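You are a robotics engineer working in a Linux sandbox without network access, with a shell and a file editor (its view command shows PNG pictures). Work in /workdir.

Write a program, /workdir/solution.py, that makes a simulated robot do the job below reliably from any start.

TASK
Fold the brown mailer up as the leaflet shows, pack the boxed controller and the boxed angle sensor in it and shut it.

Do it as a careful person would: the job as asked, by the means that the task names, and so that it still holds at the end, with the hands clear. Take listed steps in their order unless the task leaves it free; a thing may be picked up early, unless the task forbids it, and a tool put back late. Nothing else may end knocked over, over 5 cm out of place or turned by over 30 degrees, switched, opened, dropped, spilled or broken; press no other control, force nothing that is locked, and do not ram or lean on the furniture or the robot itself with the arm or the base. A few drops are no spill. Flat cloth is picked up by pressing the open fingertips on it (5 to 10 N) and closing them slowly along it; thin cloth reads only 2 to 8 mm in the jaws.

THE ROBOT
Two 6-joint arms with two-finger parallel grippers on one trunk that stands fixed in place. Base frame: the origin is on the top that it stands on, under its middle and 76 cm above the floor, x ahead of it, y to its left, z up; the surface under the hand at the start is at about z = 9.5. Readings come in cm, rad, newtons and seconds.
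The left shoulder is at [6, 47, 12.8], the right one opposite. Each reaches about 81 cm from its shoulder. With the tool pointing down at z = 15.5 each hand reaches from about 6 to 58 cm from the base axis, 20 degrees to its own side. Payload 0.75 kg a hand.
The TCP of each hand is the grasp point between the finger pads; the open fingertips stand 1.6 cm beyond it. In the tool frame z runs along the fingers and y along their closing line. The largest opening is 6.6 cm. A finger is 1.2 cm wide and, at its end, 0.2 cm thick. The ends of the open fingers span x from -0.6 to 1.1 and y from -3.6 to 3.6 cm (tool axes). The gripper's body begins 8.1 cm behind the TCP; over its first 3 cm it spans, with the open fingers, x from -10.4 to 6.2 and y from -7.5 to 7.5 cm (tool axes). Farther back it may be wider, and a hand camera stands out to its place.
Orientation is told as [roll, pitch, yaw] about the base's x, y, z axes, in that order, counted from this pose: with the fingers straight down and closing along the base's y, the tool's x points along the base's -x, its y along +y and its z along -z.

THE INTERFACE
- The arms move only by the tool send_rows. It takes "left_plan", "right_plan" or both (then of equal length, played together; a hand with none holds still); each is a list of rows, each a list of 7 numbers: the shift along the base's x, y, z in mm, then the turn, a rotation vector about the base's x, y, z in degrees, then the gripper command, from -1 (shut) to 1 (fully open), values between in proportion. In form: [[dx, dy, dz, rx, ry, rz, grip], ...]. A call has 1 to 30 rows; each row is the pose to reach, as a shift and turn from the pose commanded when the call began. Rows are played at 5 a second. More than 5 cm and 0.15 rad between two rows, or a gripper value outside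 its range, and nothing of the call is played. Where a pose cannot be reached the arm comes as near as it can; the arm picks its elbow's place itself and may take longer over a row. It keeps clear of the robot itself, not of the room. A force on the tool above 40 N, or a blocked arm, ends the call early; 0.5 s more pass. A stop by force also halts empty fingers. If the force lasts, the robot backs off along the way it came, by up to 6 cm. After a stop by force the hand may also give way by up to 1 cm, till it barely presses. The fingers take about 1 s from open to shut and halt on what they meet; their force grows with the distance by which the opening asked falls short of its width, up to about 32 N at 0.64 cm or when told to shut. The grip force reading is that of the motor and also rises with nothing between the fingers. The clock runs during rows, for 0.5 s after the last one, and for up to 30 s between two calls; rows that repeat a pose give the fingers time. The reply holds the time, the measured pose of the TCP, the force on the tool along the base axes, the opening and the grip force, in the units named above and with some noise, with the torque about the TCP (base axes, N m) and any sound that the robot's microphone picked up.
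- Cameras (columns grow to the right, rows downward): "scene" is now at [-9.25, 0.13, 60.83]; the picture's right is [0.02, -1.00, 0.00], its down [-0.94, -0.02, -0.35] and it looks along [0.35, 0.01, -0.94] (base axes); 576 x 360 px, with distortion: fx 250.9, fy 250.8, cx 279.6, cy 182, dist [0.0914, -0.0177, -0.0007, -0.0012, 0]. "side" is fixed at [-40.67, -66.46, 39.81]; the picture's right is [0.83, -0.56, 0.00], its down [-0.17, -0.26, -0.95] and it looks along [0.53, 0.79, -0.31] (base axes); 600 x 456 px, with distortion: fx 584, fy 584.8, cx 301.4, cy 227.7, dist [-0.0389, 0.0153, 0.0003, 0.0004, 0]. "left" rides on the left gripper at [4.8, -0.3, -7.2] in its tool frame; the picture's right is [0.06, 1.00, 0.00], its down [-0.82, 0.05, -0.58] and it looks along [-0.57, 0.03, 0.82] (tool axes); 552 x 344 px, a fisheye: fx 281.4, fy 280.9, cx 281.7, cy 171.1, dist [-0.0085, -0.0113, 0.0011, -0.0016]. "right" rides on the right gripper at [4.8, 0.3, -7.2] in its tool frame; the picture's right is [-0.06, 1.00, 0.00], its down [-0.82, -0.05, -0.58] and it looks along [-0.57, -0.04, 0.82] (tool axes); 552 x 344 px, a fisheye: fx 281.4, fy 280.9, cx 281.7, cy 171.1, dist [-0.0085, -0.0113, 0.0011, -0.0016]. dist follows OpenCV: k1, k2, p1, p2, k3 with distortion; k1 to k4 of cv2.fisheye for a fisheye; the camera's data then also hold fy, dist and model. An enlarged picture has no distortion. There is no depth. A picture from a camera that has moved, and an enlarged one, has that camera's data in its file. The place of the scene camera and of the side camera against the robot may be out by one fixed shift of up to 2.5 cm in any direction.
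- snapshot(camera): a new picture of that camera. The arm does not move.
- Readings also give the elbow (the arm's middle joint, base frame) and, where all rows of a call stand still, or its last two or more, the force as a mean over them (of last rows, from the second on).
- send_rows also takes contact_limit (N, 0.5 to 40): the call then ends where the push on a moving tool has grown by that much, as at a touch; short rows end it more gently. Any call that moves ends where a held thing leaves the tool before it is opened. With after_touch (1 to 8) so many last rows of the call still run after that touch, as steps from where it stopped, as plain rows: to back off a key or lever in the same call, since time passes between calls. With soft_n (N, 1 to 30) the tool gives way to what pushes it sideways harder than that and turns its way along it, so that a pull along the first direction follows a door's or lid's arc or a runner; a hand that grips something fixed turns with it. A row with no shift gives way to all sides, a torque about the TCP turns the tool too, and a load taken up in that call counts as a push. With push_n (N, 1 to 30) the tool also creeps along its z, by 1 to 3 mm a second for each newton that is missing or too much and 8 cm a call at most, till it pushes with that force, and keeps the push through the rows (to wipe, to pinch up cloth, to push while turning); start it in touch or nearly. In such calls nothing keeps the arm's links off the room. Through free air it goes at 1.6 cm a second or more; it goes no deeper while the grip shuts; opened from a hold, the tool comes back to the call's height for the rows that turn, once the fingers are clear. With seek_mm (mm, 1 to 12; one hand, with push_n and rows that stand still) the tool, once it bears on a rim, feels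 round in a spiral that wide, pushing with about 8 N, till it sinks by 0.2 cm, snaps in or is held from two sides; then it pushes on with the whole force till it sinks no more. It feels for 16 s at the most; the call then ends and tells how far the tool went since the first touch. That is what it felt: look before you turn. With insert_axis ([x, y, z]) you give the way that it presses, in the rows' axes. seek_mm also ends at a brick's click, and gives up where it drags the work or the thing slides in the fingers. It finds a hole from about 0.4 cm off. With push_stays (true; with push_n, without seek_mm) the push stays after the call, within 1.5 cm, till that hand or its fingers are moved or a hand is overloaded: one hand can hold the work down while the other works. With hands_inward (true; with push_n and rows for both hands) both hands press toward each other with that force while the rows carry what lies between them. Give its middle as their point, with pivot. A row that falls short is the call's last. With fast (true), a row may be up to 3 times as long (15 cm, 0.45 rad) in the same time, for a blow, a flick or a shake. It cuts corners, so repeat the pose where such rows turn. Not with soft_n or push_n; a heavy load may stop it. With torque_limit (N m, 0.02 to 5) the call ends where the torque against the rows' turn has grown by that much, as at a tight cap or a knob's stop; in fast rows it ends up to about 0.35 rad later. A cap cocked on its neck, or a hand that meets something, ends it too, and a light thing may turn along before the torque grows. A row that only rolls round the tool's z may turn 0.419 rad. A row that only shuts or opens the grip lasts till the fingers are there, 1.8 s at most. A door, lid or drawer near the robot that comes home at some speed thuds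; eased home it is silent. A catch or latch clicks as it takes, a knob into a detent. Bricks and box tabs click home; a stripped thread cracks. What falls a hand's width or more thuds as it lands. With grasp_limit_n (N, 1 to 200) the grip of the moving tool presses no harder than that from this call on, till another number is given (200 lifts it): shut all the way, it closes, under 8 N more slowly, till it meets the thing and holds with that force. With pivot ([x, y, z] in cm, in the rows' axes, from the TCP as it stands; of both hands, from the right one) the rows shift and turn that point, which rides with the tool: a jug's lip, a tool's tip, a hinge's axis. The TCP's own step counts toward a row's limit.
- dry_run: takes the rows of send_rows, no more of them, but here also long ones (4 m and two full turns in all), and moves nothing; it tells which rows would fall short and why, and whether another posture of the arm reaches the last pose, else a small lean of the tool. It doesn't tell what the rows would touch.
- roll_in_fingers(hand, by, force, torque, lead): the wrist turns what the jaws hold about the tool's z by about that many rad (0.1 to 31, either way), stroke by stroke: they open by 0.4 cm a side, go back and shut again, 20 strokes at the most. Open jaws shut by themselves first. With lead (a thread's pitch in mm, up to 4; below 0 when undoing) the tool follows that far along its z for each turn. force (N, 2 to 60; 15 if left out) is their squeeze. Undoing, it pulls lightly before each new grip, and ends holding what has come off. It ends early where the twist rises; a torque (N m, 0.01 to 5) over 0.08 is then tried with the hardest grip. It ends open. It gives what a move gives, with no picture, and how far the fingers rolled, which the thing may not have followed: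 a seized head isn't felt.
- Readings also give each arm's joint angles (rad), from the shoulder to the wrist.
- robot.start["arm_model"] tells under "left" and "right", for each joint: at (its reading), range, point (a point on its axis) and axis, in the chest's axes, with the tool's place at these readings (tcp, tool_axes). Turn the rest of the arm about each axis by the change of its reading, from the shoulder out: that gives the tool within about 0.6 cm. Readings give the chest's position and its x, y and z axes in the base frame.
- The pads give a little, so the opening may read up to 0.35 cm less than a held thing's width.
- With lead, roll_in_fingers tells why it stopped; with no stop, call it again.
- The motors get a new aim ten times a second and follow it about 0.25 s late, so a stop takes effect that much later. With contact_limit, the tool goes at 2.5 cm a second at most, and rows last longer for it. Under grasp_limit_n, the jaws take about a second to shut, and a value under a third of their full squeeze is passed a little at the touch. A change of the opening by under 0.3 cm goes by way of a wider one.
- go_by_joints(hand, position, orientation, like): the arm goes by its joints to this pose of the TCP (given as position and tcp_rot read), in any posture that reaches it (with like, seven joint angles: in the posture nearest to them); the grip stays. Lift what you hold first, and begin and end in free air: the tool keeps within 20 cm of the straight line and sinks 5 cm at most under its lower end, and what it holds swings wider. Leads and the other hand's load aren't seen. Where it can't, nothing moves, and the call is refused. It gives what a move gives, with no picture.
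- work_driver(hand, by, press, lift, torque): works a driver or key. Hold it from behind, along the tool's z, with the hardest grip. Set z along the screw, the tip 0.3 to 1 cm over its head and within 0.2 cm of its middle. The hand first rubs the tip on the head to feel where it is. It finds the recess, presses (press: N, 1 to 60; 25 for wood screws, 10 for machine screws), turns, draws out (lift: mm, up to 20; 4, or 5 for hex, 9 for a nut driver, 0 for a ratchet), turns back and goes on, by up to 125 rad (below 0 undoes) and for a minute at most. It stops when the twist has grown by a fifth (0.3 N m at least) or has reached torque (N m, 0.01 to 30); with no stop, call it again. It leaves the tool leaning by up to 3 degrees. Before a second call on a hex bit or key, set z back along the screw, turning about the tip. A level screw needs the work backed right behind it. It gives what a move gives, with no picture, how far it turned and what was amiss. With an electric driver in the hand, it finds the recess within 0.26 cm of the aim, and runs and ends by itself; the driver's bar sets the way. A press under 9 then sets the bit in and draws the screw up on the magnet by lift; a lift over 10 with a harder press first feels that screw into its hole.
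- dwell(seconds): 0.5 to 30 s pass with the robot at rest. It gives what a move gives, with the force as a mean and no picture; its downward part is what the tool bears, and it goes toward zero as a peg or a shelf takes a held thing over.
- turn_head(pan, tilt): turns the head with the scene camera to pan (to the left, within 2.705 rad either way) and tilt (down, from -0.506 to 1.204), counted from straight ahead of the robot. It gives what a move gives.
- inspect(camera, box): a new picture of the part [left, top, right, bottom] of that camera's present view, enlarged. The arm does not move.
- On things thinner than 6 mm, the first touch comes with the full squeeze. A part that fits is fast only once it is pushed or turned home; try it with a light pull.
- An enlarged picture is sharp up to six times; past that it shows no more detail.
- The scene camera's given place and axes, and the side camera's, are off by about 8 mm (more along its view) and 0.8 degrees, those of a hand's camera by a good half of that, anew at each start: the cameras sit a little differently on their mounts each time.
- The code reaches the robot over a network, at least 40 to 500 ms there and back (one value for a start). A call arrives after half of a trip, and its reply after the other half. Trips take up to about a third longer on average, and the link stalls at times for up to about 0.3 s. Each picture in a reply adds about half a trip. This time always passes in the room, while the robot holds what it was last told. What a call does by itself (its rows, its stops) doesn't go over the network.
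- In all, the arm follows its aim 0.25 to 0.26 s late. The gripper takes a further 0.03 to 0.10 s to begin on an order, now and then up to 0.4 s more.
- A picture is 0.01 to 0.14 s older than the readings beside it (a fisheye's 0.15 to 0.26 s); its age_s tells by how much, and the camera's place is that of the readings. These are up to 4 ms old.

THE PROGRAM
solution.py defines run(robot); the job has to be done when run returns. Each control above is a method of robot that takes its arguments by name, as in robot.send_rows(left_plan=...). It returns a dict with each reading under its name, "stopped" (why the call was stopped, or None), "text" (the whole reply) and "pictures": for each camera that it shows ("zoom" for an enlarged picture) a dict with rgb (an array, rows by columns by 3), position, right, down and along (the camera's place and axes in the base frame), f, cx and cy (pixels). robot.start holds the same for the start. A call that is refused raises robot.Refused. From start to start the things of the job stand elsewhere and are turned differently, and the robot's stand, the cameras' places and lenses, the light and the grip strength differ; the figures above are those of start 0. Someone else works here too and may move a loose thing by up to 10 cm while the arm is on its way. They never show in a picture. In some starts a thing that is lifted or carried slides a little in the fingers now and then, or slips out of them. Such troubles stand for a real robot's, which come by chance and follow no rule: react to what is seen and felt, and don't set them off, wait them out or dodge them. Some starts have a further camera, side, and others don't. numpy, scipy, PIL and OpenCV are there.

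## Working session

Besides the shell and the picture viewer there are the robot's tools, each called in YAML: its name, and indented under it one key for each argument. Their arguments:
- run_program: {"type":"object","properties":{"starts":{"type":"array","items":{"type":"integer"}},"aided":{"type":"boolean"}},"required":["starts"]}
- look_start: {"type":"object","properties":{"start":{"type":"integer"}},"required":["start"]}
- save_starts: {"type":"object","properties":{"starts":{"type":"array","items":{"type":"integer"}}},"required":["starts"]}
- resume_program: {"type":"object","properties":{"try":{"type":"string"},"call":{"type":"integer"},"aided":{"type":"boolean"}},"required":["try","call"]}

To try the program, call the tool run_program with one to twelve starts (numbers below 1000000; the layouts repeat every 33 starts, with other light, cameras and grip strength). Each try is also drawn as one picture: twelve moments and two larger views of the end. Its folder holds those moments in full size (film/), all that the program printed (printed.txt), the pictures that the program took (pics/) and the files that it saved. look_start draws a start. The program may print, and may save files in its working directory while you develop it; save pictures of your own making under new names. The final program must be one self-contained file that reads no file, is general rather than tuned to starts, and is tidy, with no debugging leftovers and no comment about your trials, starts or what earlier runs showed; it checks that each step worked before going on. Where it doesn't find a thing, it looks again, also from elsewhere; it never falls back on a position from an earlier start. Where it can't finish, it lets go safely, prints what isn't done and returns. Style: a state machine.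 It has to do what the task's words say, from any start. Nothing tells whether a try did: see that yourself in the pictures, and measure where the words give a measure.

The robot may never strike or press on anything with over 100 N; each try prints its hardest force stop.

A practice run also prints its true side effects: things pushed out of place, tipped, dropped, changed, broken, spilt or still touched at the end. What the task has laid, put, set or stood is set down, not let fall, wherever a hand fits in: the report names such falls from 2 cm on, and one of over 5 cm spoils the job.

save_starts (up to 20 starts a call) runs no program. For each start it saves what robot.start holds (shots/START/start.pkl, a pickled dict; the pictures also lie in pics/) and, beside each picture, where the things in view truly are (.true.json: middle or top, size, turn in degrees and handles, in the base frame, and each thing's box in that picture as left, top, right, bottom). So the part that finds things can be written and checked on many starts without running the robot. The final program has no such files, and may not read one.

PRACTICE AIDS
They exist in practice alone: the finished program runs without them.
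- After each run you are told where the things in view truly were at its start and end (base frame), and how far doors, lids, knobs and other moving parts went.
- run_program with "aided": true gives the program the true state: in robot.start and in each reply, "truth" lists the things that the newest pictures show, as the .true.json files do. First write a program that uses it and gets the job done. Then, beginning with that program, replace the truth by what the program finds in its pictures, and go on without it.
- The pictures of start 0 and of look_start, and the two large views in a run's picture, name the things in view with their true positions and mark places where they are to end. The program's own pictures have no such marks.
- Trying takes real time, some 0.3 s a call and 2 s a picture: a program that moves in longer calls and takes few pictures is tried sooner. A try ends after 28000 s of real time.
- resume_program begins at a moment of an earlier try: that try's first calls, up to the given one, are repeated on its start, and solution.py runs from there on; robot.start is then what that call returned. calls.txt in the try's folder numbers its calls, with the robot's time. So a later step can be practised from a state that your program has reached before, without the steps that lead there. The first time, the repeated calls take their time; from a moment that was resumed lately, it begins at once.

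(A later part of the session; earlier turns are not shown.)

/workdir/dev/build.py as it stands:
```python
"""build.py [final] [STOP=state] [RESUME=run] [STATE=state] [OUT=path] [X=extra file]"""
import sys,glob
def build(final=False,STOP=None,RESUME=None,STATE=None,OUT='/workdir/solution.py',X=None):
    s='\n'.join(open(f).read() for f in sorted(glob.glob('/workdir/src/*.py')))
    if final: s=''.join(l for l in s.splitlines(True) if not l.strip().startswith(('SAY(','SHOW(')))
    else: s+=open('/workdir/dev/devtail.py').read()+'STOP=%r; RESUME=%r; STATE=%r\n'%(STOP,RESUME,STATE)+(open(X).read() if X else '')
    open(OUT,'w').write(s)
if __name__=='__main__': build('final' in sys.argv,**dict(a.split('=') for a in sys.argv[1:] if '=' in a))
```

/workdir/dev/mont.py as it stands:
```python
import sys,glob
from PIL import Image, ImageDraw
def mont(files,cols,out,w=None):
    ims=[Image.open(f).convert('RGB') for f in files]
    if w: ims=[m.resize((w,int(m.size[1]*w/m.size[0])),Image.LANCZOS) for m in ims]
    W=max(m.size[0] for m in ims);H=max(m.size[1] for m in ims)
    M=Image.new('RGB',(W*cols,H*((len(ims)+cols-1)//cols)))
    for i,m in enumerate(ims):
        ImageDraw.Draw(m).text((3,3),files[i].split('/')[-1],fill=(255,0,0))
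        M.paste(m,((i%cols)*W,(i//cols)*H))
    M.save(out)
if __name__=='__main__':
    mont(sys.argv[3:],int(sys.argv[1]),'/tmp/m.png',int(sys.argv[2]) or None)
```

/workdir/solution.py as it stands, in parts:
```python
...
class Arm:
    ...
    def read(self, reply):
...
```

```bash
cd /workdir; python3 dev/build.py final; md5sum solution.py; wc -l solution.py; awk 'length>120' solution.py | head; grep -n -i -E "PEEK|SAY\(|SHOW\(|truth|open\(|pickle|start [0-9]|trial" solution.py | head; python3 -c "import ast;ast.parse(open('solution.py').read())"; python3 -m pyflakes solution.py 2>&1 | head; cp solution.py /tmp/solution_112.py; rm -rf /tmp/src_112; cp -r src /tmp/src_112; head -40 solution.py; tail -12 solution.py
```

```text
ccc34ecf57d92cf1fb463250ec666ea1  solution.py
1988 solution.py
python3.13: No module named pyflakes
"""Folds a roll-end mailer, packs two boxed parts in it and shuts it.

Lengths are in cm and angles in degrees, except joint angles (rad). The mailer's own axes are u (across, to its
right), v (from the front wall to the lid) and w (up from its floor).
"""
import collections
import contextlib
import copy
import re

import cv2
import numpy as np
from scipy.optimize import least_squares
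from scipy.spatial.transform import Rotation

# ---------------------------------------------------------------- vectors and turns


def vec(*values):
    return np.array(values, float)


def unit(v):
    return v / np.maximum(np.linalg.norm(v, axis=-1, keepdims=True), 1e-9)


def sin(degrees):
    return np.sin(np.radians(degrees))


def cos(degrees):
    return np.cos(np.radians(degrees))


def wrap(degrees):
    return (degrees + 180) % 360 - 180


def heading(v):
    return float(np.degrees(np.arctan2(v[1], v[0])))
        self.hands.move(hold=1, right=LOOKOUT)
        self.look({'lid': 10, 'tuck flap': 10}, hands=['right'], least=0.75)
        self.park('right')
        if self.lean() < 86.5:
            raise Failed('the lid does not stay shut')


def run(robot):
    """Steps through the states of the job until it is done or given up."""
    job, state = Job(robot), 'wake'
    while state != 'done':
        state = job.step(state)
```

run_program:
  starts: [235,236,237,238,239,240,241,242,243,244,245,246]

```text
start 235: the program ran to its end; ended at 786 s after 408 calls; force stops 0; side effects: none; picture: runs/112_start235/film.png
truly, at the start (base frame, cm): brown mailer middle [11.7, 15.1, 0.1], turned -122.0 degrees; boxed controller middle [11.9, -23.2, 1.4], turned -137.0 degrees; brown mailer inside top [12.1, 14.9, 0.3], turned -122.0 degrees; boxed angle sensor middle [5.9, -16.8, 1.4], turned -137.0 degrees; red crocodile clip middle [40.9, -7.8, 20.3], turned -85.0 degrees; red battery lead middle [34.3, -5.0, 12.0]; lead battery middle [44.3, -8.1, 14.9], turned -85.0 degrees; red motor switch middle [28.8, -21.0, 11.8], turned to 12.0 degrees (shut -12.0, open 12.0); black switch box middle [28.8, -21.0, 10.5], turned -90.0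 degrees; black battery lead middle [40.1, -22.7, 13.5]; brown mailer left lid wing middle [30.2, 14.8, 0.1], turned to 0.0 degrees (shut 90.0, open 0.0); brown mailer left back ear middle [23.7, 19.5, 0.1], turned to 0.0 degrees (shut 90.0, open 0.0); grey usb plug middle [47.6, -19.5, 11.7], turned 75.0 degrees; mailer leaflet middle [49.2, 30.5, 13.3], turned -91.0 degrees; loose-ended white wire middle [40.4, -27.4, 12.0]; brown mailer right lid wing middle [20.1, -1.3, 0.1], turned to 0.0 degrees (shut 90.0, open 0.0)
truly, at the end (base frame, cm): brown mailer middle [14.1, 16.1, 0.1], turned 166.0 degrees; boxed controller middle [10.8, 16.3, 1.3], turned 78.0 degrees; brown mailer inside top [14.0, 15.8, 0.3], turned 166.0 degrees; boxed angle sensor middle [17.0, 14.8, 1.2], turned 76.0 degrees; red motor switch middle [28.8, -21.0, 11.8], turned to 12.0 degrees (shut -12.0, open 12.0); black switch box middle [28.8, -21.0, 10.5], turned -90.0 degrees; grey spares tray middle [9.0, -20.1, 0.5], turned -137.0 degrees; brown mailer front wall middle [15.3, 21.1, 3.2], turned to 85.0 degrees (shut 90.0, open 0.0); brown mailer lid middle [14.1, 16.1, 6.2], turned to 91.4 degrees (shut 90.0, open 0.0); brown mailer tuck flap middle [15.2, 20.7, 3.2], turned to 88.1 degrees (shut 90.0, open 0.0); brown mailer left wall top middle [21.8, 14.2, 6.4], turned to 92.1 degrees (shut 90.0, open 0.0); red battery lead middle [34.3, -5.0, 12.0]; brown mailer left front ear middle [22.5, 17.2, 3.3], turned to 89.4 degrees (shut 90.0, open 0.0); brown mailer right wall top middle [6.4, 18.1, 6.4], turned to 90.2 degrees (shut 90.0, open 0.0); red supply lead middle [30.0, -35.0, 10.1]; brown mailer left lid wing middle [21.0, 14.3, 3.9], turned to 91.8 degrees (shut 90.0,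 open 0.0)
truly, parts that move: red motor switch turns from -12 (shut) to 12 (open) degrees: 12 at the start, 12 to 12 on the way, 12 at the end; brown mailer left lid wing turns from 90 (shut) to 0 (open) degrees: 0 at the start, 0 to 172 on the way, 91.8 at the end; brown mailer left back ear turns from 90 (shut) to 0 (open) degrees: 0 at the start, -49 to 156.4 on the way, 89.4 at the end; brown mailer right lid wing turns from 90 (shut) to 0 (open) degrees: 0 at the start, 0 to 172 on the way, 93.7 at the end; brown mailer tuck flap turns from 90 (shut) to 0 (open) degrees: -0 at the start, -2.7 to 112.4 on the way, 88.1 at the end; brown mailer left outer wall turns from 90 (shut) to 0 (open) degrees: -0 at the start, -0.1 to 91.9 on the way, 89.6 at the end; brown mailer back wall turns from 90 (shut) to 0 (open) degrees: -0 at the start, -0.1 to 157.2 on the way, 91.2 at the end; brown mailer left wall top turns from 90 (shut) to 0 (open) degrees: -0 at the start, -0.6 to 96.9 on the way, 92.1 at the end
pick: the move was stopped: stopped in row 6 (right hand): the held thing left the tool; the commanded pose is now the measured one

start 236: the program ran to its end; ended at 783 s after 383 calls; force stops 0; side effects: none; picture: runs/112_start236/film.png
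truly, at the start (base frame, cm): brown mailer middle [2.4, 15.6, 0.1], turned -102.0 degrees; boxed controller middle [8.8, -22.1, 1.4], turned 173.0 degrees; brown mailer inside top [2.8, 15.6, 0.3], turned -102.0 degrees; boxed angle sensor middle [9.8, -13.5, 1.4], turned 173.0 degrees; red battery lead middle [29.3, -5.0, 12.0]; red crocodile clip middle [35.9, -7.8, 20.3], turned -85.0 degrees; lead battery middle [39.3, -8.1, 14.9], turned -85.0 degrees; grey usb cable middle [44.0, -1.1, 4.1]; brown mailer tuck flap middle [25.3, 10.9, 0.1], turned to -0.0 degrees (shut 90.0, open 0.0); brown mailer right lid wing middle [16.1, 3.1, 0.1], turned to 0.0 degrees (shut 90.0, open 0.0); red motor switch middle [23.8, -21.0, 11.8], turned to 12.0 degrees (shut -12.0, open 12.0); black switch box middle [23.8, -21.0, 10.5], turned -90.0 degrees; brown mailer lid middle [18.0, 12.5, 0.1], turned to -0.0 degrees (shut 90.0, open 0.0); black battery lead middle [35.1, -22.7, 13.5]; grey usb plug middle [42.6, -19.5, 11.7], turned 75.0 degrees; yellow lamp wire middle [44.4, -21.8, 13.5]
truly, at the end (base frame, cm): brown mailer middle [13.4, 15.4, 0.1], turned 168.0 degrees; boxed controller middle [10.0, 15.3, 1.3], turned 78.0 degrees; brown mailer inside top [13.3, 15.0, 0.3], turned 168.0 degrees; boxed angle sensor middle [16.3, 14.1, 1.2], turned 77.0 degrees; red motor switch middle [23.8, -21.0, 11.8], turned to 12.0 degrees (shut -12.0, open 12.0); black switch box middle [23.8, -21.0, 10.5], turned -90.0 degrees; red battery lead middle [29.3, -5.0, 12.0]; red crocodile clip middle [35.9, -7.8, 20.3], turned -85.0 degrees; black battery lead middle [35.1, -22.7, 13.5]; grey spares tray middle [9.3, -18.0, 0.5], turned 173.0 degrees; brown mailer front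 wall middle [14.5, 20.5, 3.2], turned to 83.0 degrees (shut 90.0, open 0.0); red supply lead middle [25.0, -35.0, 10.1]; brown mailer tuck flap middle [14.4, 19.9, 3.2], turned to 88.1 degrees (shut 90.0, open 0.0); brown mailer lid middle [13.4, 15.4, 6.2], turned to 91.4 degrees (shut 90.0, open 0.0); brown mailer left wall top middle [21.2, 13.7, 6.4], turned to 90.3 degrees (shut 90.0, open 0.0); loose-ended white wire middle [35.4, -27.4, 12.0]
truly, parts that move: brown mailer tuck flap turns from 90 (shut) to 0 (open) degrees: -0 at the start, -2.9 to 107.4 on the way, 88.1 at the end; brown mailer right lid wing turns from 90 (shut) to 0 (open) degrees: 0 at the start, 0 to 172 on the way, 92.1 at the end; red motor switch turns from -12 (shut) to 12 (open) degrees: 12 at the start, 12 to 12 on the way, 12 at the end; brown mailer lid turns from 90 (shut) to 0 (open) degrees: -0 at the start, -1.6 to 91.4 on the way, 91.4 at the end; brown mailer right back ear turns from 90 (shut) to 0 (open) degrees: 0 at the start, -52.4 to 167.4 on the way, 89.4 at the end; brown mailer back wall turns from 90 (shut) to 0 (open) degrees: -0 at the start, -0.1 to 157.9 on the way, 91.2 at the end; brown mailer left lid wing turns from 90 (shut) to 0 (open) degrees: 0 at the start, 0 to 172 on the way, 91.9 at the end; brown mailer left back ear turns from 90 (shut) to 0 (open) degrees: 0 at the start, -52.4 to 157.5 on the way, 89.4 at the end

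start 237: the program ran to its end; ended at 706 s after 381 calls; force stops 0; side effects: none; picture: runs/112_start237/film.png
truly, at the start (base frame, cm): brown mailer middle [10.2, 20.3, 0.1], turned -81.0 degrees; boxed controller middle [19.2, -19.4, 1.4], turned -35.0 degrees; brown mailer inside top [10.6, 20.3, 0.3], turned -81.0 degrees; boxed angle sensor middle [14.2, -26.6, 1.4], turned -35.0 degrees; red battery lead middle [34.3, -5.0, 12.0]; red crocodile clip middle [40.9, -7.8, 20.3], turned -85.0 degrees; lead battery middle [44.3, -8.1, 14.9], turned -85.0 degrees; red motor switch middle [28.8, -21.0, 11.8], turned to 12.0 degrees (shut -12.0, open 12.0); black switch box middle [28.8, -21.0, 10.5], turned -90.0 degrees; mailer leaflet middle [48.7, 32.6, 13.3], turned -86.0 degrees; brown mailer tuck flap middle [33.3, 23.8, 0.1], turned to -0.0 degrees (shut 90.0, open 0.0); black battery lead middle [40.1, -22.7, 13.5]; brown mailer lid middle [25.9, 22.7, 0.1], turned to -0.0 degrees (shut 90.0, open 0.0); brown mailer right lid wing middle [27.4, 13.3, 0.1], turned to 0.0 degrees (shut 90.0, open 0.0); grey usb plug middle [47.6, -19.5, 11.7], turned 75.0 degrees; brown mailer left lid wing middle [24.5, 32.1, 0.1], turned to 0.0 degrees (shut 90.0, open 0.0)
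truly, at the end (base frame, cm): brown mailer middle [13.7, 15.3, 0.1], turned 168.0 degrees; boxed controller middle [10.6, 15.3, 1.3], turned -99.0 degrees; brown mailer inside top [13.6, 15.0, 0.3], turned 168.0 degrees; boxed angle sensor middle [16.6, 14.1, 1.2], turned -103.0 degrees; red motor switch middle [28.8, -21.0, 11.8], turned to 12.0 degrees (shut -12.0, open 12.0); black switch box middle [28.8, -21.0, 10.5], turned -90.0 degrees; grey spares tray middle [16.8, -22.9, 0.5], turned -35.0 degrees; brown mailer front wall middle [14.8, 20.5, 3.2], turned to 83.3 degrees (shut 90.0, open 0.0); brown mailer tuck flap middle [14.7, 19.9, 3.2], turned to 88.0 degrees (shut 90.0, open 0.0); brown mailer lid middle [13.7, 15.3, 6.2], turned to 91.4 degrees (shut 90.0, open 0.0); brown mailer left wall top middle [21.5, 13.7, 6.4], turned to 90.8 degrees (shut 90.0, open 0.0); red battery lead middle [34.3, -5.0, 12.0]; brown mailer left front ear middle [22.1, 16.7, 3.3], turned to 89.4 degrees (shut 90.0, open 0.0); brown mailer right wall top middle [5.9, 17.0, 6.4], turned to 90.7 degrees (shut 90.0, open 0.0); red supply lead middle [30.0, -35.0, 10.1]; brown mailer right front ear middle [6.6, 20.1, 3.3], turned to 89.4 degrees (shut 90.0, open 0.0)
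truly, parts that move: red motor switch turns from -12 (shut) to 12 (open) degrees: 12 at the start, 12 to 12 on the way, 12 at the end; brown mailer tuck flap turns from 90 (shut) to 0 (open) degrees: -0 at the start, -2.4 to 102.8 on the way, 88 at the end; brown mailer lid turns from 90 (shut) to 0 (open) degrees: -0 at the start, -1.6 to 91.5 on the way, 91.4 at the end; brown mailer right lid wing turns from 90 (shut) to 0 (open) degrees: 0 at the start, 0 to 172 on the way, 93.4 at the end; brown mailer left lid wing turns from 90 (shut) to 0 (open) degrees: 0 at the start, 0 to 172 on the way, 93 at the end; brown mailer right inner wall turns from 90 (shut) to 0 (open) degrees: -0 at the start, -0.8 to 101.3 on the way, 88.6 at the end; brown mailer back wall turns from 90 (shut) to 0 (open) degrees: -0 at the start, -0 to 159.1 on the way, 91.2 at the end; brown mailer left back ear turns from 90 (shut) to 0 (open) degrees: 0 at the start, -55.8 to 158 on the way, 89.4 at the end

start 238: the program ran to its end; ended at 746 s after 392 calls; force stops 0; side effects: none; picture: runs/112_start238/film.png
truly, at the start (base frame, cm): brown mailer middle [10.7, 18.4, 0.1], turned -105.0 degrees; boxed controller middle [13.5, -15.0, 1.4], turned -80.0 degrees; brown mailer inside top [11.1, 18.3, 0.3], turned -105.0 degrees; boxed angle sensor middle [4.9, -16.4, 1.4], turned -80.0 degrees; white motor wire middle [43.4, -46.7, 12.9]; yellow motor wire middle [43.8, -47.4, 12.4]; black sensor wire middle [46.6, -51.9, 15.7]; white sensor cable middle [36.1, -49.7, 11.2]; motor rig middle [45.3, -36.4, 20.3], turned -90.0 degrees; black crocodile clip middle [36.7, -39.5, 12.6], turned -90.0 degrees; wire-frame motor driver middle [42.6, -41.3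, 11.4], turned -90.0 degrees; black crocodile clip middle [39.6, -37.1, 13.3], turned -90.0 degrees; black test lead middle [31.9, -44.3, 11.1]; yellow pointer middle [38.7, -34.0, 14.1], turned to 97.0 degrees (shut 0.0, open 140.0); long rod middle [46.8, -52.4, 32.3], turned to 97.0 degrees (shut 0.0, open 97.0); tyre dial middle [39.0, -33.7, 11.9], turned -90.0 degrees
truly, at the end (base frame, cm): brown mailer middle [14.5, 16.6, 0.1], turned 166.0 degrees; boxed controller middle [11.3, 16.7, 1.3], turned -101.0 degrees; brown mailer inside top [14.4, 16.2, 0.3], turned 166.0 degrees; boxed angle sensor middle [17.4, 15.3, 1.2], turned -104.0 degrees; red motor switch middle [28.8, -21.0, 11.8], turned to 12.0 degrees (shut -12.0, open 12.0); black switch box middle [28.8, -21.0, 10.5], turned -90.0 degrees; grey spares tray middle [9.4, -15.7, 0.5], turned -80.0 degrees; brown mailer front wall middle [15.7, 21.7, 3.2], turned to 84.2 degrees (shut 90.0, open 0.0); brown mailer lid middle [14.5, 16.6, 6.2], turned to 91.5 degrees (shut 90.0, open 0.0); brown mailer tuck flap middle [15.6, 21.2, 3.2], turned to 88.0 degrees (shut 90.0, open 0.0); brown mailer left wall top middle [22.2, 14.7, 6.4], turned to 93.4 degrees (shut 90.0, open 0.0); red battery lead middle [34.3, -5.0, 12.0]; brown mailer left front ear middle [23.0, 17.7, 3.3], turned to 89.4 degrees (shut 90.0, open 0.0); brown mailer right wall top middle [6.8, 18.5, 6.4], turned to 89.1 degrees (shut 90.0, open 0.0); brown mailer right front ear middle [7.5, 21.5, 3.3], turned to 89.4 degrees (shut 90.0, open 0.0); brown mailer left lid wing middle [21.4, 14.8, 3.9], turned to 91.8 degrees (shut 90.0, open 0.0)
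truly, parts that move: yellow pointer turns from 0 (shut) to 140 (open) degrees: 97 at the start, 97 to 97 on the way, 97 at the end; long rod turns from 0 (shut) to 97 (open) degrees: 97 at the start, 97 to 97 on the way, 97 at the end; red motor switch turns from -12 (shut) to 12 (open) degrees: 12 at the start, 12 to 12 on the way, 12 at the end; brown mailer left wall top turns from 90 (shut) to 0 (open) degrees: -0 at the start, -0.6 to 100.1 on the way, 93.4 at the end; brown mailer left outer wall turns from 90 (shut) to 0 (open) degrees: -0 at the start, -0 to 91.1 on the way, 89.6 at the end; brown mailer left back ear turns from 90 (shut) to 0 (open) degrees: 0 at the start, -51.8 to 159.6 on the way, 89.4 at the end; brown mailer left inner wall turns from 90 (shut) to 0 (open) degrees: -0 at the start, -0 to 110.3 on the way, 86 at the end; brown mailer left lid wing turns from 90 (shut) to 0 (open) degrees: 0 at the start, 0 to 172 on the way, 91.8 at the end

start 239: the program ran to its end; ended at 773 s after 382 calls; force stops 0; side effects: none; picture: runs/112_start239/film.png
truly, at the start (base frame, cm): brown mailer middle [6.8, 16.0, 0.1], turned -124.0 degrees; boxed controller middle [11.3, -20.4, 1.4], turned 13.0 degrees; brown mailer inside top [7.1, 15.7, 0.3], turned -124.0 degrees; boxed angle sensor middle [13.2, -28.9, 1.4], turned 13.0 degrees; red crocodile clip middle [40.9, -7.8, 20.3], turned -85.0 degrees; red motor switch middle [28.8, -21.0, 11.8], turned to 12.0 degrees (shut -12.0, open 12.0); black battery lead middle [40.1, -22.7, 13.5]; black switch box middle [28.8, -21.0, 10.5], turned -90.0 degrees; red battery lead middle [34.3, -5.0, 12.0]; lead battery middle [44.3, -8.1, 14.9], turned -85.0 degrees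; loose-ended white wire middle [40.4, -27.4, 12.0]; grey usb plug middle [47.6, -19.5, 11.7], turned 75.0 degrees; blue controller board middle [46.9, -24.5, 14.4], turned 57.0 degrees; yellow lamp wire middle [49.4, -21.8, 13.5]; mailer leaflet middle [48.5, 32.3, 13.3], turned -88.0 degrees; yellow pointer middle [38.7, -34.0, 14.1], turned to 97.0 degrees (shut 0.0, open 140.0)
truly, at the end (base frame, cm): brown mailer middle [14.3, 16.1, 0.1], turned 169.0 degrees; boxed controller middle [10.9, 16.2, 1.3], turned -97.0 degrees; brown mailer inside top [14.2, 15.7, 0.3], turned 169.0 degrees; boxed angle sensor middle [17.2, 15.4, 1.2], turned -101.0 degrees; red motor switch middle [28.8, -21.0, 11.8], turned to 12.0 degrees (shut -12.0, open 12.0); black switch box middle [28.8, -21.0, 10.5], turned -90.0 degrees; brown mailer front wall middle [15.3, 21.2, 3.2], turned to 84.2 degrees (shut 90.0, open 0.0); brown mailer lid middle [14.3, 16.1, 6.2], turned to 91.4 degrees (shut 90.0, open 0.0); grey spares tray middle [12.3, -24.5, 0.5], turned 13.0 degrees; brown mailer tuck flap middle [15.2, 20.7, 3.2], turned to 88.0 degrees (shut 90.0, open 0.0); brown mailer left wall top middle [22.1, 14.6, 6.4], turned to 92.7 degrees (shut 90.0, open 0.0); red battery lead middle [34.3, -5.0, 12.0]; brown mailer left front ear middle [22.7, 17.6, 3.3], turned to 89.4 degrees (shut 90.0, open 0.0); brown mailer right wall top middle [6.5, 17.6, 6.4], turned to 93.5 degrees (shut 90.0, open 0.0); red supply lead middle [30.0, -35.0, 10.1]; brown mailer left lid wing middle [21.2, 14.7, 3.9], turned to 93.9 degrees (shut 90.0, open 0.0)
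truly, parts that move: red motor switch turns from -12 (shut) to 12 (open) degrees: 12 at the start, 12 to 12 on the way, 12 at the end; yellow pointer turns from 0 (shut) to 140 (open) degrees: 97 at the start, 97 to 97 on the way, 97 at the end; brown mailer left lid wing turns from 90 (shut) to 0 (open) degrees: 0 at the start, 0 to 172 on the way, 93.9 at the end; brown mailer left back ear turns from 90 (shut) to 0 (open) degrees: 0 at the start, -54.9 to 160.6 on the way, 89.4 at the end; brown mailer tuck flap turns from 90 (shut) to 0 (open) degrees: -0 at the start, -3.6 to 103 on the way, 88 at the end; brown mailer left inner wall turns from 90 (shut) to 0 (open) degrees: -0 at the start, -0 to 101.4 on the way, 86.6 at the end; brown mailer left wall top turns from 90 (shut) to 0 (open) degrees: -0 at the start, -0.5 to 100 on the way, 92.7 at the end; brown mailer left outer wall turns from 90 (shut) to 0 (open) degrees: -0 at the start, -0 to 91.2 on the way, 89.6 at the end

start 240: the program ran to its end; ended at 767 s after 404 calls; force stops 0; side effects: none; picture: runs/112_start240/film.png
truly, at the start (base frame, cm): brown mailer middle [3.3, 15.7, 0.1], turned -115.0 degrees; boxed controller middle [17.9, -17.1, 1.4], turned -106.0 degrees; brown mailer inside top [3.7, 15.5, 0.3], turned -115.0 degrees; boxed angle sensor middle [9.5, -14.8, 1.4], turned -106.0 degrees; white motor wire middle [43.4, -46.7, 12.9]; yellow motor wire middle [43.8, -47.4, 12.4]; black sensor wire middle [46.6, -51.9, 15.7]; white sensor cable middle [36.1, -49.7, 11.2]; motor rig middle [45.3, -36.4, 20.3], turned -90.0 degrees; black crocodile clip middle [36.7, -39.5, 12.6], turned -90.0 degrees; wire-frame motor driver middle [42.6, -41.3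, 11.4], turned -90.0 degrees; black crocodile clip middle [39.6, -37.1, 13.3], turned -90.0 degrees; black test lead middle [31.9, -44.3, 11.1]; yellow pointer middle [38.7, -34.0, 14.1], turned to 97.0 degrees (shut 0.0, open 140.0); long rod middle [46.8, -52.4, 32.3], turned to 97.0 degrees (shut 0.0, open 97.0); tyre dial middle [39.0, -33.7, 11.9], turned -90.0 degrees
truly, at the end (base frame, cm): brown mailer middle [13.7, 16.4, 0.1], turned 169.0 degrees; boxed controller middle [10.7, 16.3, 1.3], turned -99.0 degrees; brown mailer inside top [13.6, 16.0, 0.3], turned 169.0 degrees; boxed angle sensor middle [16.7, 15.2, 1.2], turned -100.0 degrees; red motor switch middle [28.8, -21.0, 11.8], turned to 12.0 degrees (shut -12.0, open 12.0); black switch box middle [28.8, -21.0, 10.5], turned -90.0 degrees; grey spares tray middle [13.9, -16.0, 0.5], turned -106.0 degrees; brown mailer front wall middle [14.7, 21.6, 3.2], turned to 82.2 degrees (shut 90.0, open 0.0); brown mailer lid middle [13.7, 16.3, 6.2], turned to 91.8 degrees (shut 90.0, open 0.0); brown mailer tuck flap middle [14.6, 20.9, 3.1], turned to 87.6 degrees (shut 90.0, open 0.0); brown mailer left wall top middle [21.5, 14.8, 6.4], turned to 86.6 degrees (shut 90.0, open 0.0); red battery lead middle [34.3, -5.0, 12.0]; brown mailer left front ear middle [22.1, 17.9, 3.3], turned to 89.4 degrees (shut 90.0, open 0.0); brown mailer right wall top middle [5.9, 17.9, 6.4], turned to 84.7 degrees (shut 90.0, open 0.0); brown mailer right front ear middle [6.5, 21.0, 3.3], turned to 89.4 degrees (shut 90.0, open 0.0); brown mailer left lid wing middle [20.6, 14.9, 3.9], turned to 93.3 degrees (shut 90.0, open 0.0)
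truly, parts that move: yellow pointer turns from 0 (shut) to 140 (open) degrees: 97 at the start, 97 to 97 on the way, 97 at the end; long rod turns from 0 (shut) to 97 (open) degrees: 97 at the start, 97 to 97 on the way, 97 at the end; red motor switch turns from -12 (shut) to 12 (open) degrees: 12 at the start, 12 to 12 on the way, 12 at the end; brown mailer left inner wall turns from 90 (shut) to 0 (open) degrees: -0 at the start, -0 to 98.9 on the way, 92.7 at the end; brown mailer left wall top turns from 90 (shut) to 0 (open) degrees: -0 at the start, -0.6 to 99.2 on the way, 86.6 at the end; brown mailer left back ear turns from 90 (shut) to 0 (open) degrees: 0 at the start, -45.9 to 153 on the way, 89.4 at the end; brown mailer left outer wall turns from 90 (shut) to 0 (open) degrees: -0 at the start, -0.2 to 90.7 on the way, 89.5 at the end; brown mailer left lid wing turns from 90 (shut) to 0 (open) degrees: 0 at the start, 0 to 172 on the way, 93.3 at the end
raise_side: the move was stopped: stopped in row 3 (right hand): the held thing left the tool; the commanded pose is now the measured one

start 241: the program ran to its end; ended at 692 s after 382 calls; force stops 0; side effects: none; picture: runs/112_start241/film.png
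truly, at the start (base frame, cm): brown mailer middle [4.6, 16.1, 0.1], turned -112.0 degrees; boxed controller middle [12.2, -30.9, 1.4], turned -172.0 degrees; brown mailer inside top [5.0, 16.0, 0.3], turned -112.0 degrees; boxed angle sensor middle [11.0, -22.2, 1.4], turned -172.0 degrees; red crocodile clip middle [35.9, -7.8, 20.3], turned -85.0 degrees; red battery lead middle [29.3, -5.0, 12.0]; red motor switch middle [23.8, -21.0, 11.8], turned to 12.0 degrees (shut -12.0, open 12.0); lead battery middle [39.3, -8.1, 14.9], turned -85.0 degrees; black switch box middle [23.8, -21.0, 10.5], turned -90.0 degrees; black battery lead middle [35.1, -22.7, 13.5]; brown mailer tuck flap middle [26.3, 7.4, 0.1], turned to -0.0 degrees (shut 90.0, open 0.0); loose-ended white wire middle [35.4, -27.4, 12.0]; grey usb plug middle [42.6, -19.5, 11.7], turned 75.0 degrees; grey usb cable middle [44.0, -1.1, 4.1]; brown mailer left lid wing middle [22.9, 19.1, 0.1], turned to 0.0 degrees (shut 90.0, open 0.0); thin red wire middle [37.2, -27.9, 11.8]
truly, at the end (base frame, cm): brown mailer middle [14.0, 15.9, 0.1], turned 166.0 degrees; boxed controller middle [10.8, 16.1, 1.3], turned 81.0 degrees; brown mailer inside top [13.9, 15.5, 0.3], turned 166.0 degrees; boxed angle sensor middle [16.9, 14.9, 1.2], turned 75.0 degrees; red motor switch middle [23.8, -21.0, 11.8], turned to 12.0 degrees (shut -12.0, open 12.0); black switch box middle [23.8, -21.0, 10.5], turned -90.0 degrees; red battery lead middle [29.3, -5.0, 12.0]; red crocodile clip middle [35.9, -7.8, 20.3], turned -85.0 degrees; black battery lead middle [35.1, -22.7, 13.5]; brown mailer front wall middle [15.2, 20.8, 3.2], turned to 87.0 degrees (shut 90.0, open 0.0); brown mailer tuck flap middle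 [15.1, 20.4, 3.2], turned to 87.6 degrees (shut 90.0, open 0.0); brown mailer lid middle [14.0, 15.9, 6.2], turned to 91.9 degrees (shut 90.0, open 0.0); red supply lead middle [25.0, -35.0, 10.1]; grey spares tray middle [11.6, -26.7, 0.5], turned -172.0 degrees; brown mailer left wall top middle [21.7, 14.0, 6.4], turned to 93.3 degrees (shut 90.0, open 0.0); loose-ended white wire middle [35.4, -27.4, 12.0]
truly, parts that move: red motor switch turns from -12 (shut) to 12 (open) degrees: 12 at the start, 12 to 12 on the way, 12 at the end; brown mailer tuck flap turns from 90 (shut) to 0 (open) degrees: -0 at the start, -1.3 to 107.8 on the way, 87.6 at the end; brown mailer left lid wing turns from 90 (shut) to 0 (open) degrees: 0 at the start, 0 to 172 on the way, 90.8 at the end; brown mailer lid turns from 90 (shut) to 0 (open) degrees: -0 at the start, -1.8 to 91.9 on the way, 91.9 at the end; brown mailer back wall turns from 90 (shut) to 0 (open) degrees: -0 at the start, -0 to 158.2 on the way, 90.7 at the end; brown mailer right lid wing turns from 90 (shut) to 0 (open) degrees: 0 at the start, 0 to 172 on the way, 93.2 at the end; brown mailer left back ear turns from 90 (shut) to 0 (open) degrees: 0 at the start, -51.3 to 156.3 on the way, 89.4 at the end; brown mailer left inner wall turns from 90 (shut) to 0 (open) degrees: -0 at the start, -0 to 109.7 on the way, 86 at the end

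start 242: the program ran to its end; ended at 857 s after 408 calls; force stops 0; side effects: none; picture: runs/112_start242/film.png
truly, at the start (base frame, cm): brown mailer middle [8.5, 23.3, 0.1], turned -108.0 degrees; boxed controller middle [13.6, -16.5, 1.4], turned -96.0 degrees; brown mailer inside top [8.9, 23.2, 0.3], turned -108.0 degrees; boxed angle sensor middle [5.0, -15.5, 1.4], turned -96.0 degrees; black sensor wire middle [46.6, -41.9, 15.7]; white sensor cable middle [36.1, -39.7, 11.2]; yellow motor wire middle [43.8, -37.4, 12.4]; white motor wire middle [43.4, -36.7, 12.9]; long rod middle [46.8, -42.4, 32.3], turned to 97.0 degrees (shut 0.0, open 97.0); motor rig middle [45.3, -26.4, 20.3], turned -90.0 degrees; black test lead middle [31.9, -34.3, 11.1]; wire-frame motor driver middle [42.6, -31.3, 11.4], turned -90.0 degrees; black crocodile clip middle [36.7, -29.5, 12.6], turned -90.0 degrees; black crocodile clip middle [39.6, -27.1, 13.3], turned -90.0 degrees; yellow pointer middle [38.7, -24.0, 14.1], turned to 97.0 degrees (shut 0.0, open 140.0); grey mouse cable middle [50.4, -54.7, 0.5]
truly, at the end (base frame, cm): brown mailer middle [14.2, 15.8, 0.1], turned 168.0 degrees; boxed controller middle [10.9, 15.9, 1.3], turned -100.0 degrees; brown mailer inside top [14.1, 15.4, 0.3], turned 168.0 degrees; boxed angle sensor middle [16.9, 14.6, 1.2], turned -101.0 degrees; red motor switch middle [28.8, -11.0, 11.8], turned to 12.0 degrees (shut -12.0, open 12.0); black switch box middle [28.8, -11.0, 10.5], turned -90.0 degrees; red supply lead middle [30.0, -25.0, 10.1]; grey spares tray middle [9.5, -16.0, 0.5], turned -96.0 degrees; brown mailer front wall middle [15.2, 20.8, 3.2], turned to 84.4 degrees (shut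 90.0, open 0.0); brown mailer tuck flap middle [15.1, 20.3, 3.2], turned to 87.9 degrees (shut 90.0, open 0.0); brown mailer lid middle [14.2, 15.7, 6.2], turned to 91.6 degrees (shut 90.0, open 0.0); brown mailer left wall top middle [21.9, 14.1, 6.4], turned to 93.0 degrees (shut 90.0, open 0.0); yellow pointer middle [38.7, -24.0, 14.1], turned to 97.0 degrees (shut 0.0, open 140.0); brown mailer left front ear middle [22.6, 17.1, 3.3], turned to 89.4 degrees (shut 90.0, open 0.0); brown mailer right wall top middle [6.4, 17.4, 6.4], turned to 94.2 degrees (shut 90.0, open 0.0); black test lead middle [31.9, -34.3, 11.1]
truly, parts that move: long rod turns from 0 (shut) to 97 (open) degrees: 97 at the start, 97 to 97 on the way, 97 at the end; yellow pointer turns from 0 (shut) to 140 (open) degrees: 97 at the start, 97 to 97 on the way, 97 at the end; red motor switch turns from -12 (shut) to 12 (open) degrees: 12 at the start, 12 to 12 on the way, 12 at the end; brown mailer left back ear turns from 90 (shut) to 0 (open) degrees: 0 at the start, -54.5 to 163.7 on the way, 89.4 at the end; brown mailer left outer wall turns from 90 (shut) to 0 (open) degrees: -0 at the start, -0.1 to 91.7 on the way, 89.6 at the end; brown mailer left lid wing turns from 90 (shut) to 0 (open) degrees: 0 at the start, 0 to 172 on the way, 94.1 at the end; brown mailer left wall top turns from 90 (shut) to 0 (open) degrees: -0 at the start, -0.5 to 100.5 on the way, 93 at the end; brown mailer back wall turns from 90 (shut) to 0 (open) degrees: -0 at the start, -0.1 to 158.4 on the way, 91 at the end
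pick: the right hand has not got the boxed angle sensor

start 243: the program ran to its end; ended at 848 s after 383 calls; force stops 0; side effects: none; picture: runs/112_start243/film.png
truly, at the start (base frame, cm): brown mailer middle [6.8, 26.4, 0.1], turned -91.0 degrees; boxed controller middle [0.8, -16.8, 1.4], turned 58.0 degrees; brown mailer inside top [7.2, 26.4, 0.3], turned -91.0 degrees; boxed angle sensor middle [8.1, -21.4, 1.4], turned 58.0 degrees; black test lead middle [26.9, -39.3, 11.1]; black crocodile clip middle [31.7, -34.5, 12.6], turned -90.0 degrees; white sensor cable middle [31.1, -44.7, 11.2]; white motor wire middle [38.4, -41.7, 12.9]; black crocodile clip middle [34.6, -32.1, 13.3], turned -90.0 degrees; yellow motor wire middle [38.8, -42.4, 12.4]; wire-frame motor driver middle [37.6, -36.3, 11.4], turned -90.0 degrees; yellow pointer middle [33.7, -29.0, 14.1], turned to 97.0 degrees (shut 0.0, open 140.0); black sensor wire middle [41.6, -46.9, 15.7]; red supply lead middle [25.0, -30.0, 10.1]; motor rig middle [40.3, -31.4, 20.3], turned -90.0 degrees; tyre dial middle [34.0, -28.7, 11.9], turned -90.0 degrees
truly, at the end (base frame, cm): brown mailer middle [13.5, 15.4, 0.1], turned 168.0 degrees; boxed controller middle [10.2, 15.5, 1.3], turned -98.0 degrees; brown mailer inside top [13.4, 15.0, 0.3], turned 168.0 degrees; boxed angle sensor middle [16.3, 14.6, 1.2], turned -102.0 degrees; red motor switch middle [23.8, -16.0, 11.8], turned to 12.0 degrees (shut -12.0, open 12.0); black switch box middle [23.8, -16.0, 10.5], turned -90.0 degrees; red supply lead middle [25.0, -30.0, 10.1]; black battery lead middle [35.1, -17.7, 13.5]; loose-ended white wire middle [35.4, -22.4, 12.0]; yellow pointer middle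 [33.7, -29.0, 14.1], turned to 97.0 degrees (shut 0.0, open 140.0); brown mailer front wall middle [14.5, 20.5, 3.2], turned to 83.7 degrees (shut 90.0, open 0.0); brown mailer tuck flap middle [14.4, 20.0, 3.2], turned to 88.1 degrees (shut 90.0, open 0.0); brown mailer lid middle [13.5, 15.4, 6.2], turned to 91.4 degrees (shut 90.0, open 0.0); red battery lead middle [29.3, 0.0, 12.0]; grey spares tray middle [4.3, -19.0, 0.5], turned 58.0 degrees; brown mailer left wall top middle [21.3, 13.8, 6.4], turned to 92.6 degrees (shut 90.0, open 0.0)
truly, parts that move: yellow pointer turns from 0 (shut) to 140 (open) degrees: 97 at the start, 97 to 97 on the way, 97 at the end; red motor switch turns from -12 (shut) to 12 (open) degrees: 12 at the start, 12 to 12 on the way, 12 at the end; brown mailer back wall turns from 90 (shut) to 0 (open) degrees: -0 at the start, -0.1 to 159.8 on the way, 91.2 at the end; brown mailer lid turns from 90 (shut) to 0 (open) degrees: -0 at the start, -2.7 to 91.5 on the way, 91.4 at the end; brown mailer left back ear turns from 90 (shut) to 0 (open) degrees: 0 at the start, -59 to 162.9 on the way, 89.4 at the end; brown mailer left lid wing turns from 90 (shut) to 0 (open) degrees: 0 at the start, 0 to 172 on the way, 94.3 at the end; brown mailer front wall turns from 90 (shut) to 0 (open) degrees: 0 at the start, 0 to 97.5 on the way, 83.7 at the end; brown mailer left outer wall turns from 90 (shut) to 0 (open) degrees: -0 at the start, -0.2 to 91.3 on the way, 89.6 at the end

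start 244: the program ran to its end; ended at 814 s after 396 calls; force stops 0; side effects: none; picture: runs/112_start244/film.png
truly, at the start (base frame, cm): brown mailer middle [3.3, 18.7, 0.1], turned -83.0 degrees; boxed controller middle [1.1, -24.3, 1.4], turned 152.0 degrees; brown mailer inside top [3.7, 18.7, 0.3], turned -83.0 degrees; boxed angle sensor middle [5.2, -16.6, 1.4], turned 152.0 degrees; black test lead middle [26.9, -39.3, 11.1]; white sensor cable middle [31.1, -44.7, 11.2]; black crocodile clip middle [31.7, -34.5, 12.6], turned -90.0 degrees; white motor wire middle [38.4, -41.7, 12.9]; black crocodile clip middle [34.6, -32.1, 13.3], turned -90.0 degrees; yellow motor wire middle [38.8, -42.4, 12.4]; wire-frame motor driver middle [37.6, -36.3, 11.4], turned -90.0 degrees; yellow pointer middle [33.7, -29.0, 14.1], turned to 97.0 degrees (shut 0.0, open 140.0); black sensor wire middle [41.6, -46.9, 15.7]; motor rig middle [40.3, -31.4, 20.3], turned -90.0 degrees; red supply lead middle [25.0, -30.0, 10.1]; tyre dial middle [34.0, -28.7, 11.9], turned -90.0 degrees
truly, at the end (base frame, cm): brown mailer middle [14.7, 16.1, 0.1], turned 168.0 degrees; boxed controller middle [11.6, 16.1, 1.3], turned 83.0 degrees; brown mailer inside top [14.6, 15.7, 0.3], turned 168.0 degrees; boxed angle sensor middle [17.6, 14.9, 1.2], turned 78.0 degrees; red motor switch middle [23.8, -16.0, 11.8], turned to 12.0 degrees (shut -12.0, open 12.0); black switch box middle [23.8, -16.0, 10.5], turned -90.0 degrees; red supply lead middle [25.0, -30.0, 10.1]; black battery lead middle [35.1, -17.7, 13.5]; yellow pointer middle [33.7, -29.0, 14.1], turned to 97.0 degrees (shut 0.0, open 140.0); loose-ended white wire middle [35.4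, -22.4, 12.0]; brown mailer front wall middle [15.8, 21.1, 3.2], turned to 84.5 degrees (shut 90.0, open 0.0); brown mailer lid middle [14.7, 16.0, 6.2], turned to 91.9 degrees (shut 90.0, open 0.0); brown mailer tuck flap middle [15.7, 20.6, 3.2], turned to 87.6 degrees (shut 90.0, open 0.0); brown mailer left wall top middle [22.5, 14.4, 6.4], turned to 92.8 degrees (shut 90.0, open 0.0); red battery lead middle [29.3, 0.0, 12.0]; red crocodile clip middle [35.9, -2.8, 20.3], turned -85.0 degrees
truly, parts that move: yellow pointer turns from 0 (shut) to 140 (open) degrees: 97 at the start, 97 to 97 on the way, 97 at the end; red motor switch turns from -12 (shut) to 12 (open) degrees: 12 at the start, 12 to 12 on the way, 12 at the end; brown mailer left lid wing turns from 90 (shut) to 0 (open) degrees: 0 at the start, 0 to 172 on the way, 92.4 at the end; brown mailer left back ear turns from 90 (shut) to 0 (open) degrees: 0 at the start, -55.5 to 159 on the way, 89.4 at the end; brown mailer left outer wall turns from 90 (shut) to 0 (open) degrees: -0 at the start, -0.1 to 91.4 on the way, 89.6 at the end; brown mailer back wall turns from 90 (shut) to 0 (open) degrees: -0 at the start, -0 to 159 on the way, 90.8 at the end; brown mailer left wall top turns from 90 (shut) to 0 (open) degrees: -0 at the start, -0.5 to 99.3 on the way, 92.8 at the end; brown mailer left inner wall turns from 90 (shut) to 0 (open) degrees: -0 at the start, -0 to 110.5 on the way, 86.5 at the end

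start 245: the program ran to its end; ended at 830 s after 395 calls; force stops 0; side effects: none; picture: runs/112_start245/film.png
truly, at the start (base frame, cm): brown mailer middle [3.6, 21.0, 0.1], turned -82.0 degrees; boxed controller middle [15.9, -22.3, 1.4], turned -25.0 degrees; brown mailer inside top [4.0, 21.0, 0.3], turned -82.0 degrees; boxed angle sensor middle [12.2, -30.2, 1.4], turned -25.0 degrees; red battery lead middle [34.3, -5.0, 12.0]; red crocodile clip middle [40.9, -7.8, 20.3], turned -85.0 degrees; lead battery middle [44.3, -8.1, 14.9], turned -85.0 degrees; red motor switch middle [28.8, -21.0, 11.8], turned to 12.0 degrees (shut -12.0, open 12.0); black switch box middle [28.8, -21.0, 10.5], turned -90.0 degrees; black battery lead middle [40.1, -22.7, 13.5]; grey usb cable middle [49.0, -1.1, 4.1]; grey usb plug middle [47.6, -19.4, 11.7], turned 75.0 degrees; mailer leaflet middle [48.5, 32.4, 13.3], turned -95.0 degrees; brown mailer right lid wing middle [20.7, 13.8, 0.1], turned to 0.0 degrees (shut 90.0, open 0.0); loose-ended white wire middle [40.4, -27.4, 12.0]; brown mailer right back ear middle [12.8, 12.1, 0.1], turned to 0.0 degrees (shut 90.0, open 0.0)
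truly, at the end (base frame, cm): brown mailer middle [13.8, 15.6, 0.1], turned 167.0 degrees; boxed controller middle [10.8, 15.7, 1.3], turned -100.0 degrees; brown mailer inside top [13.7, 15.2, 0.3], turned 167.0 degrees; boxed angle sensor middle [16.8, 14.5, 1.2], turned -102.0 degrees; red motor switch middle [28.8, -21.0, 11.8], turned to 12.0 degrees (shut -12.0, open 12.0); black switch box middle [28.8, -21.0, 10.5], turned -90.0 degrees; brown mailer front wall middle [15.0, 20.6, 3.2], turned to 86.1 degrees (shut 90.0, open 0.0); grey spares tray middle [14.1, -26.1, 0.5], turned -25.0 degrees; brown mailer tuck flap middle [14.9, 20.2, 3.2], turned to 87.9 degrees (shut 90.0, open 0.0); brown mailer lid middle [13.8, 15.6, 6.2], turned to 91.6 degrees (shut 90.0, open 0.0); brown mailer left wall top middle [21.6, 13.8, 6.4], turned to 92.8 degrees (shut 90.0, open 0.0); red battery lead middle [34.3, -5.0, 12.0]; brown mailer left front ear middle [22.2, 16.7, 3.2], turned to 89.4 degrees (shut 90.0, open 0.0); brown mailer right wall top middle [6.1, 17.5, 6.4], turned to 91.3 degrees (shut 90.0, open 0.0); red supply lead middle [30.0, -35.0, 10.1]; brown mailer left lid wing middle [20.7, 13.9, 3.9], turned to 94.1 degrees (shut 90.0, open 0.0)
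truly, parts that move: red motor switch turns from -12 (shut) to 12 (open) degrees: 12 at the start, 12 to 12 on the way, 12 at the end; brown mailer right lid wing turns from 90 (shut) to 0 (open) degrees: 0 at the start, 0 to 172 on the way, 92.7 at the end; brown mailer right back ear turns from 90 (shut) to 0 (open) degrees: 0 at the start, -56 to 163.9 on the way, 89.4 at the end; brown mailer right inner wall turns from 90 (shut) to 0 (open) degrees: -0 at the start, -1.4 to 100.2 on the way, 88 at the end; brown mailer right wall top turns from 90 (shut) to 0 (open) degrees: -0 at the start, -1.4 to 97 on the way, 91.3 at the end; brown mailer right outer wall turns from 90 (shut) to 0 (open) degrees: -0 at the start, -5.9 to 90.4 on the way, 89.6 at the end; brown mailer tuck flap turns from 90 (shut) to 0 (open) degrees: -0 at the start, -1.7 to 108.8 on the way, 87.9 at the end; brown mailer left lid wing turns from 90 (shut) to 0 (open) degrees: 0 at the start, 0 to 172 on the way, 94.1 at the end
pick: the right hand has not got the boxed angle sensor

start 246: the program ran to its end; ended at 801 s after 391 calls; force stops 0; side effects: none; picture: runs/112_start246/film.png
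truly, at the start (base frame, cm): brown mailer middle [5.7, 24.4, 0.1], turned -67.0 degrees; boxed controller middle [9.8, -17.3, 1.4], turned 30.0 degrees; brown mailer inside top [6.0, 24.6, 0.3], turned -67.0 degrees; boxed angle sensor middle [14.2, -24.8, 1.4], turned 30.0 degrees; red crocodile clip middle [35.9, -2.8, 20.3], turned -85.0 degrees; red battery lead middle [29.3, 0.0, 12.0]; lead battery middle [39.3, -3.1, 14.9], turned -85.0 degrees; red motor switch middle [23.8, -16.0, 11.8], turned to 12.0 degrees (shut -12.0, open 12.0); black switch box middle [23.8, -16.0, 10.5], turned -90.0 degrees; black battery lead middle [35.1, -17.7, 13.5]; grey usb plug middle [42.6, -14.5, 11.7], turned 75.0 degrees; grey usb cable middle [44.0, 3.9, 4.1]; yellow lamp wire middle [44.4, -16.8, 13.5]; loose-ended white wire middle [35.4, -22.4, 12.0]; blue controller board middle [41.9, -19.5, 14.4], turned 57.0 degrees; thin red wire middle [37.2, -22.9, 11.8]
truly, at the end (base frame, cm): brown mailer middle [14.2, 16.2, 0.1], turned 168.0 degrees; boxed controller middle [11.1, 16.5, 1.3], turned -98.0 degrees; brown mailer inside top [14.1, 15.8, 0.3], turned 168.0 degrees; boxed angle sensor middle [17.1, 15.3, 1.2], turned -101.0 degrees; red motor switch middle [23.8, -16.0, 11.8], turned to 12.0 degrees (shut -12.0, open 12.0); black switch box middle [23.8, -16.0, 10.5], turned -90.0 degrees; red supply lead middle [25.0, -30.0, 10.1]; black battery lead middle [35.1, -17.7, 13.5]; grey spares tray middle [11.9, -20.9, 0.5], turned 30.0 degrees; yellow pointer middle [33.7, -29.0, 14.1], turned to 97.0 degrees (shut 0.0, open 140.0); loose-ended white wire middle [35.4, -22.4, 12.0]; brown mailer front wall middle [15.2, 21.2, 3.2], turned to 84.4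 degrees (shut 90.0, open 0.0); brown mailer lid middle [14.2, 16.2, 6.2], turned to 91.4 degrees (shut 90.0, open 0.0); brown mailer tuck flap middle [15.1, 20.7, 3.2], turned to 88.1 degrees (shut 90.0, open 0.0); brown mailer left wall top middle [22.0, 14.6, 6.4], turned to 91.6 degrees (shut 90.0, open 0.0); red battery lead middle [29.3, 0.0, 12.0]
truly, parts that move: red motor switch turns from -12 (shut) to 12 (open) degrees: 12 at the start, 12 to 12 on the way, 12 at the end; brown mailer right inner wall turns from 90 (shut) to 0 (open) degrees: -0 at the start, -0.9 to 109.4 on the way, 84.9 at the end; brown mailer right wall top turns from 90 (shut) to 0 (open) degrees: -0 at the start, -1.4 to 98.9 on the way, 94.4 at the end; brown mailer right outer wall turns from 90 (shut) to 0 (open) degrees: -0 at the start, -4.7 to 90.4 on the way, 89.6 at the end; brown mailer right back ear turns from 90 (shut) to 0 (open) degrees: 0 at the start, -58.1 to 165.6 on the way, 89.4 at the end; yellow pointer turns from 0 (shut) to 140 (open) degrees: 97 at the start, 97 to 97 on the way, 97 at the end; brown mailer lid turns from 90 (shut) to 0 (open) degrees: -0 at the start, -1.8 to 91.4 on the way, 91.4 at the end; brown mailer back wall turns from 90 (shut) to 0 (open) degrees: -0 at the start, -0 to 159.8 on the way, 91.2 at the end
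```

```bash
cd /workdir; for s in $(seq 235 246); do echo "== $s"; cat runs/112_start$s/printed.txt; done; ls runs/112_start235 runs/112_start235/film; python3 dev/mont.py 4 480 $(for s in $(seq 235 246); do ls runs/112_start$s/film/11_*.png | head -1; done)
```

```text
== 235
pick: the move was stopped: stopped in row 6 (right hand): the held thing left the tool; the commanded pose is now the measured one
== 236
== 237
== 238
== 239
== 240
raise_side: the move was stopped: stopped in row 3 (right hand): the held thing left the tool; the commanded pose is now the measured one
== 241
== 242
pick: the right hand has not got the boxed angle sensor
== 243
== 244
== 245
pick: the right hand has not got the boxed angle sensor
== 246
runs/112_start235:
calls.txt
film
film.png
pics
printed.txt
solution.py

runs/112_start235/film:
00_0s.png
01_39s.png
02_58s.png
03_104s.png
04_149s.png
05_192s.png
06_277s.png
07_347s.png
08_485s.png
09_614s.png
10_682s.png
11_786s.png
```

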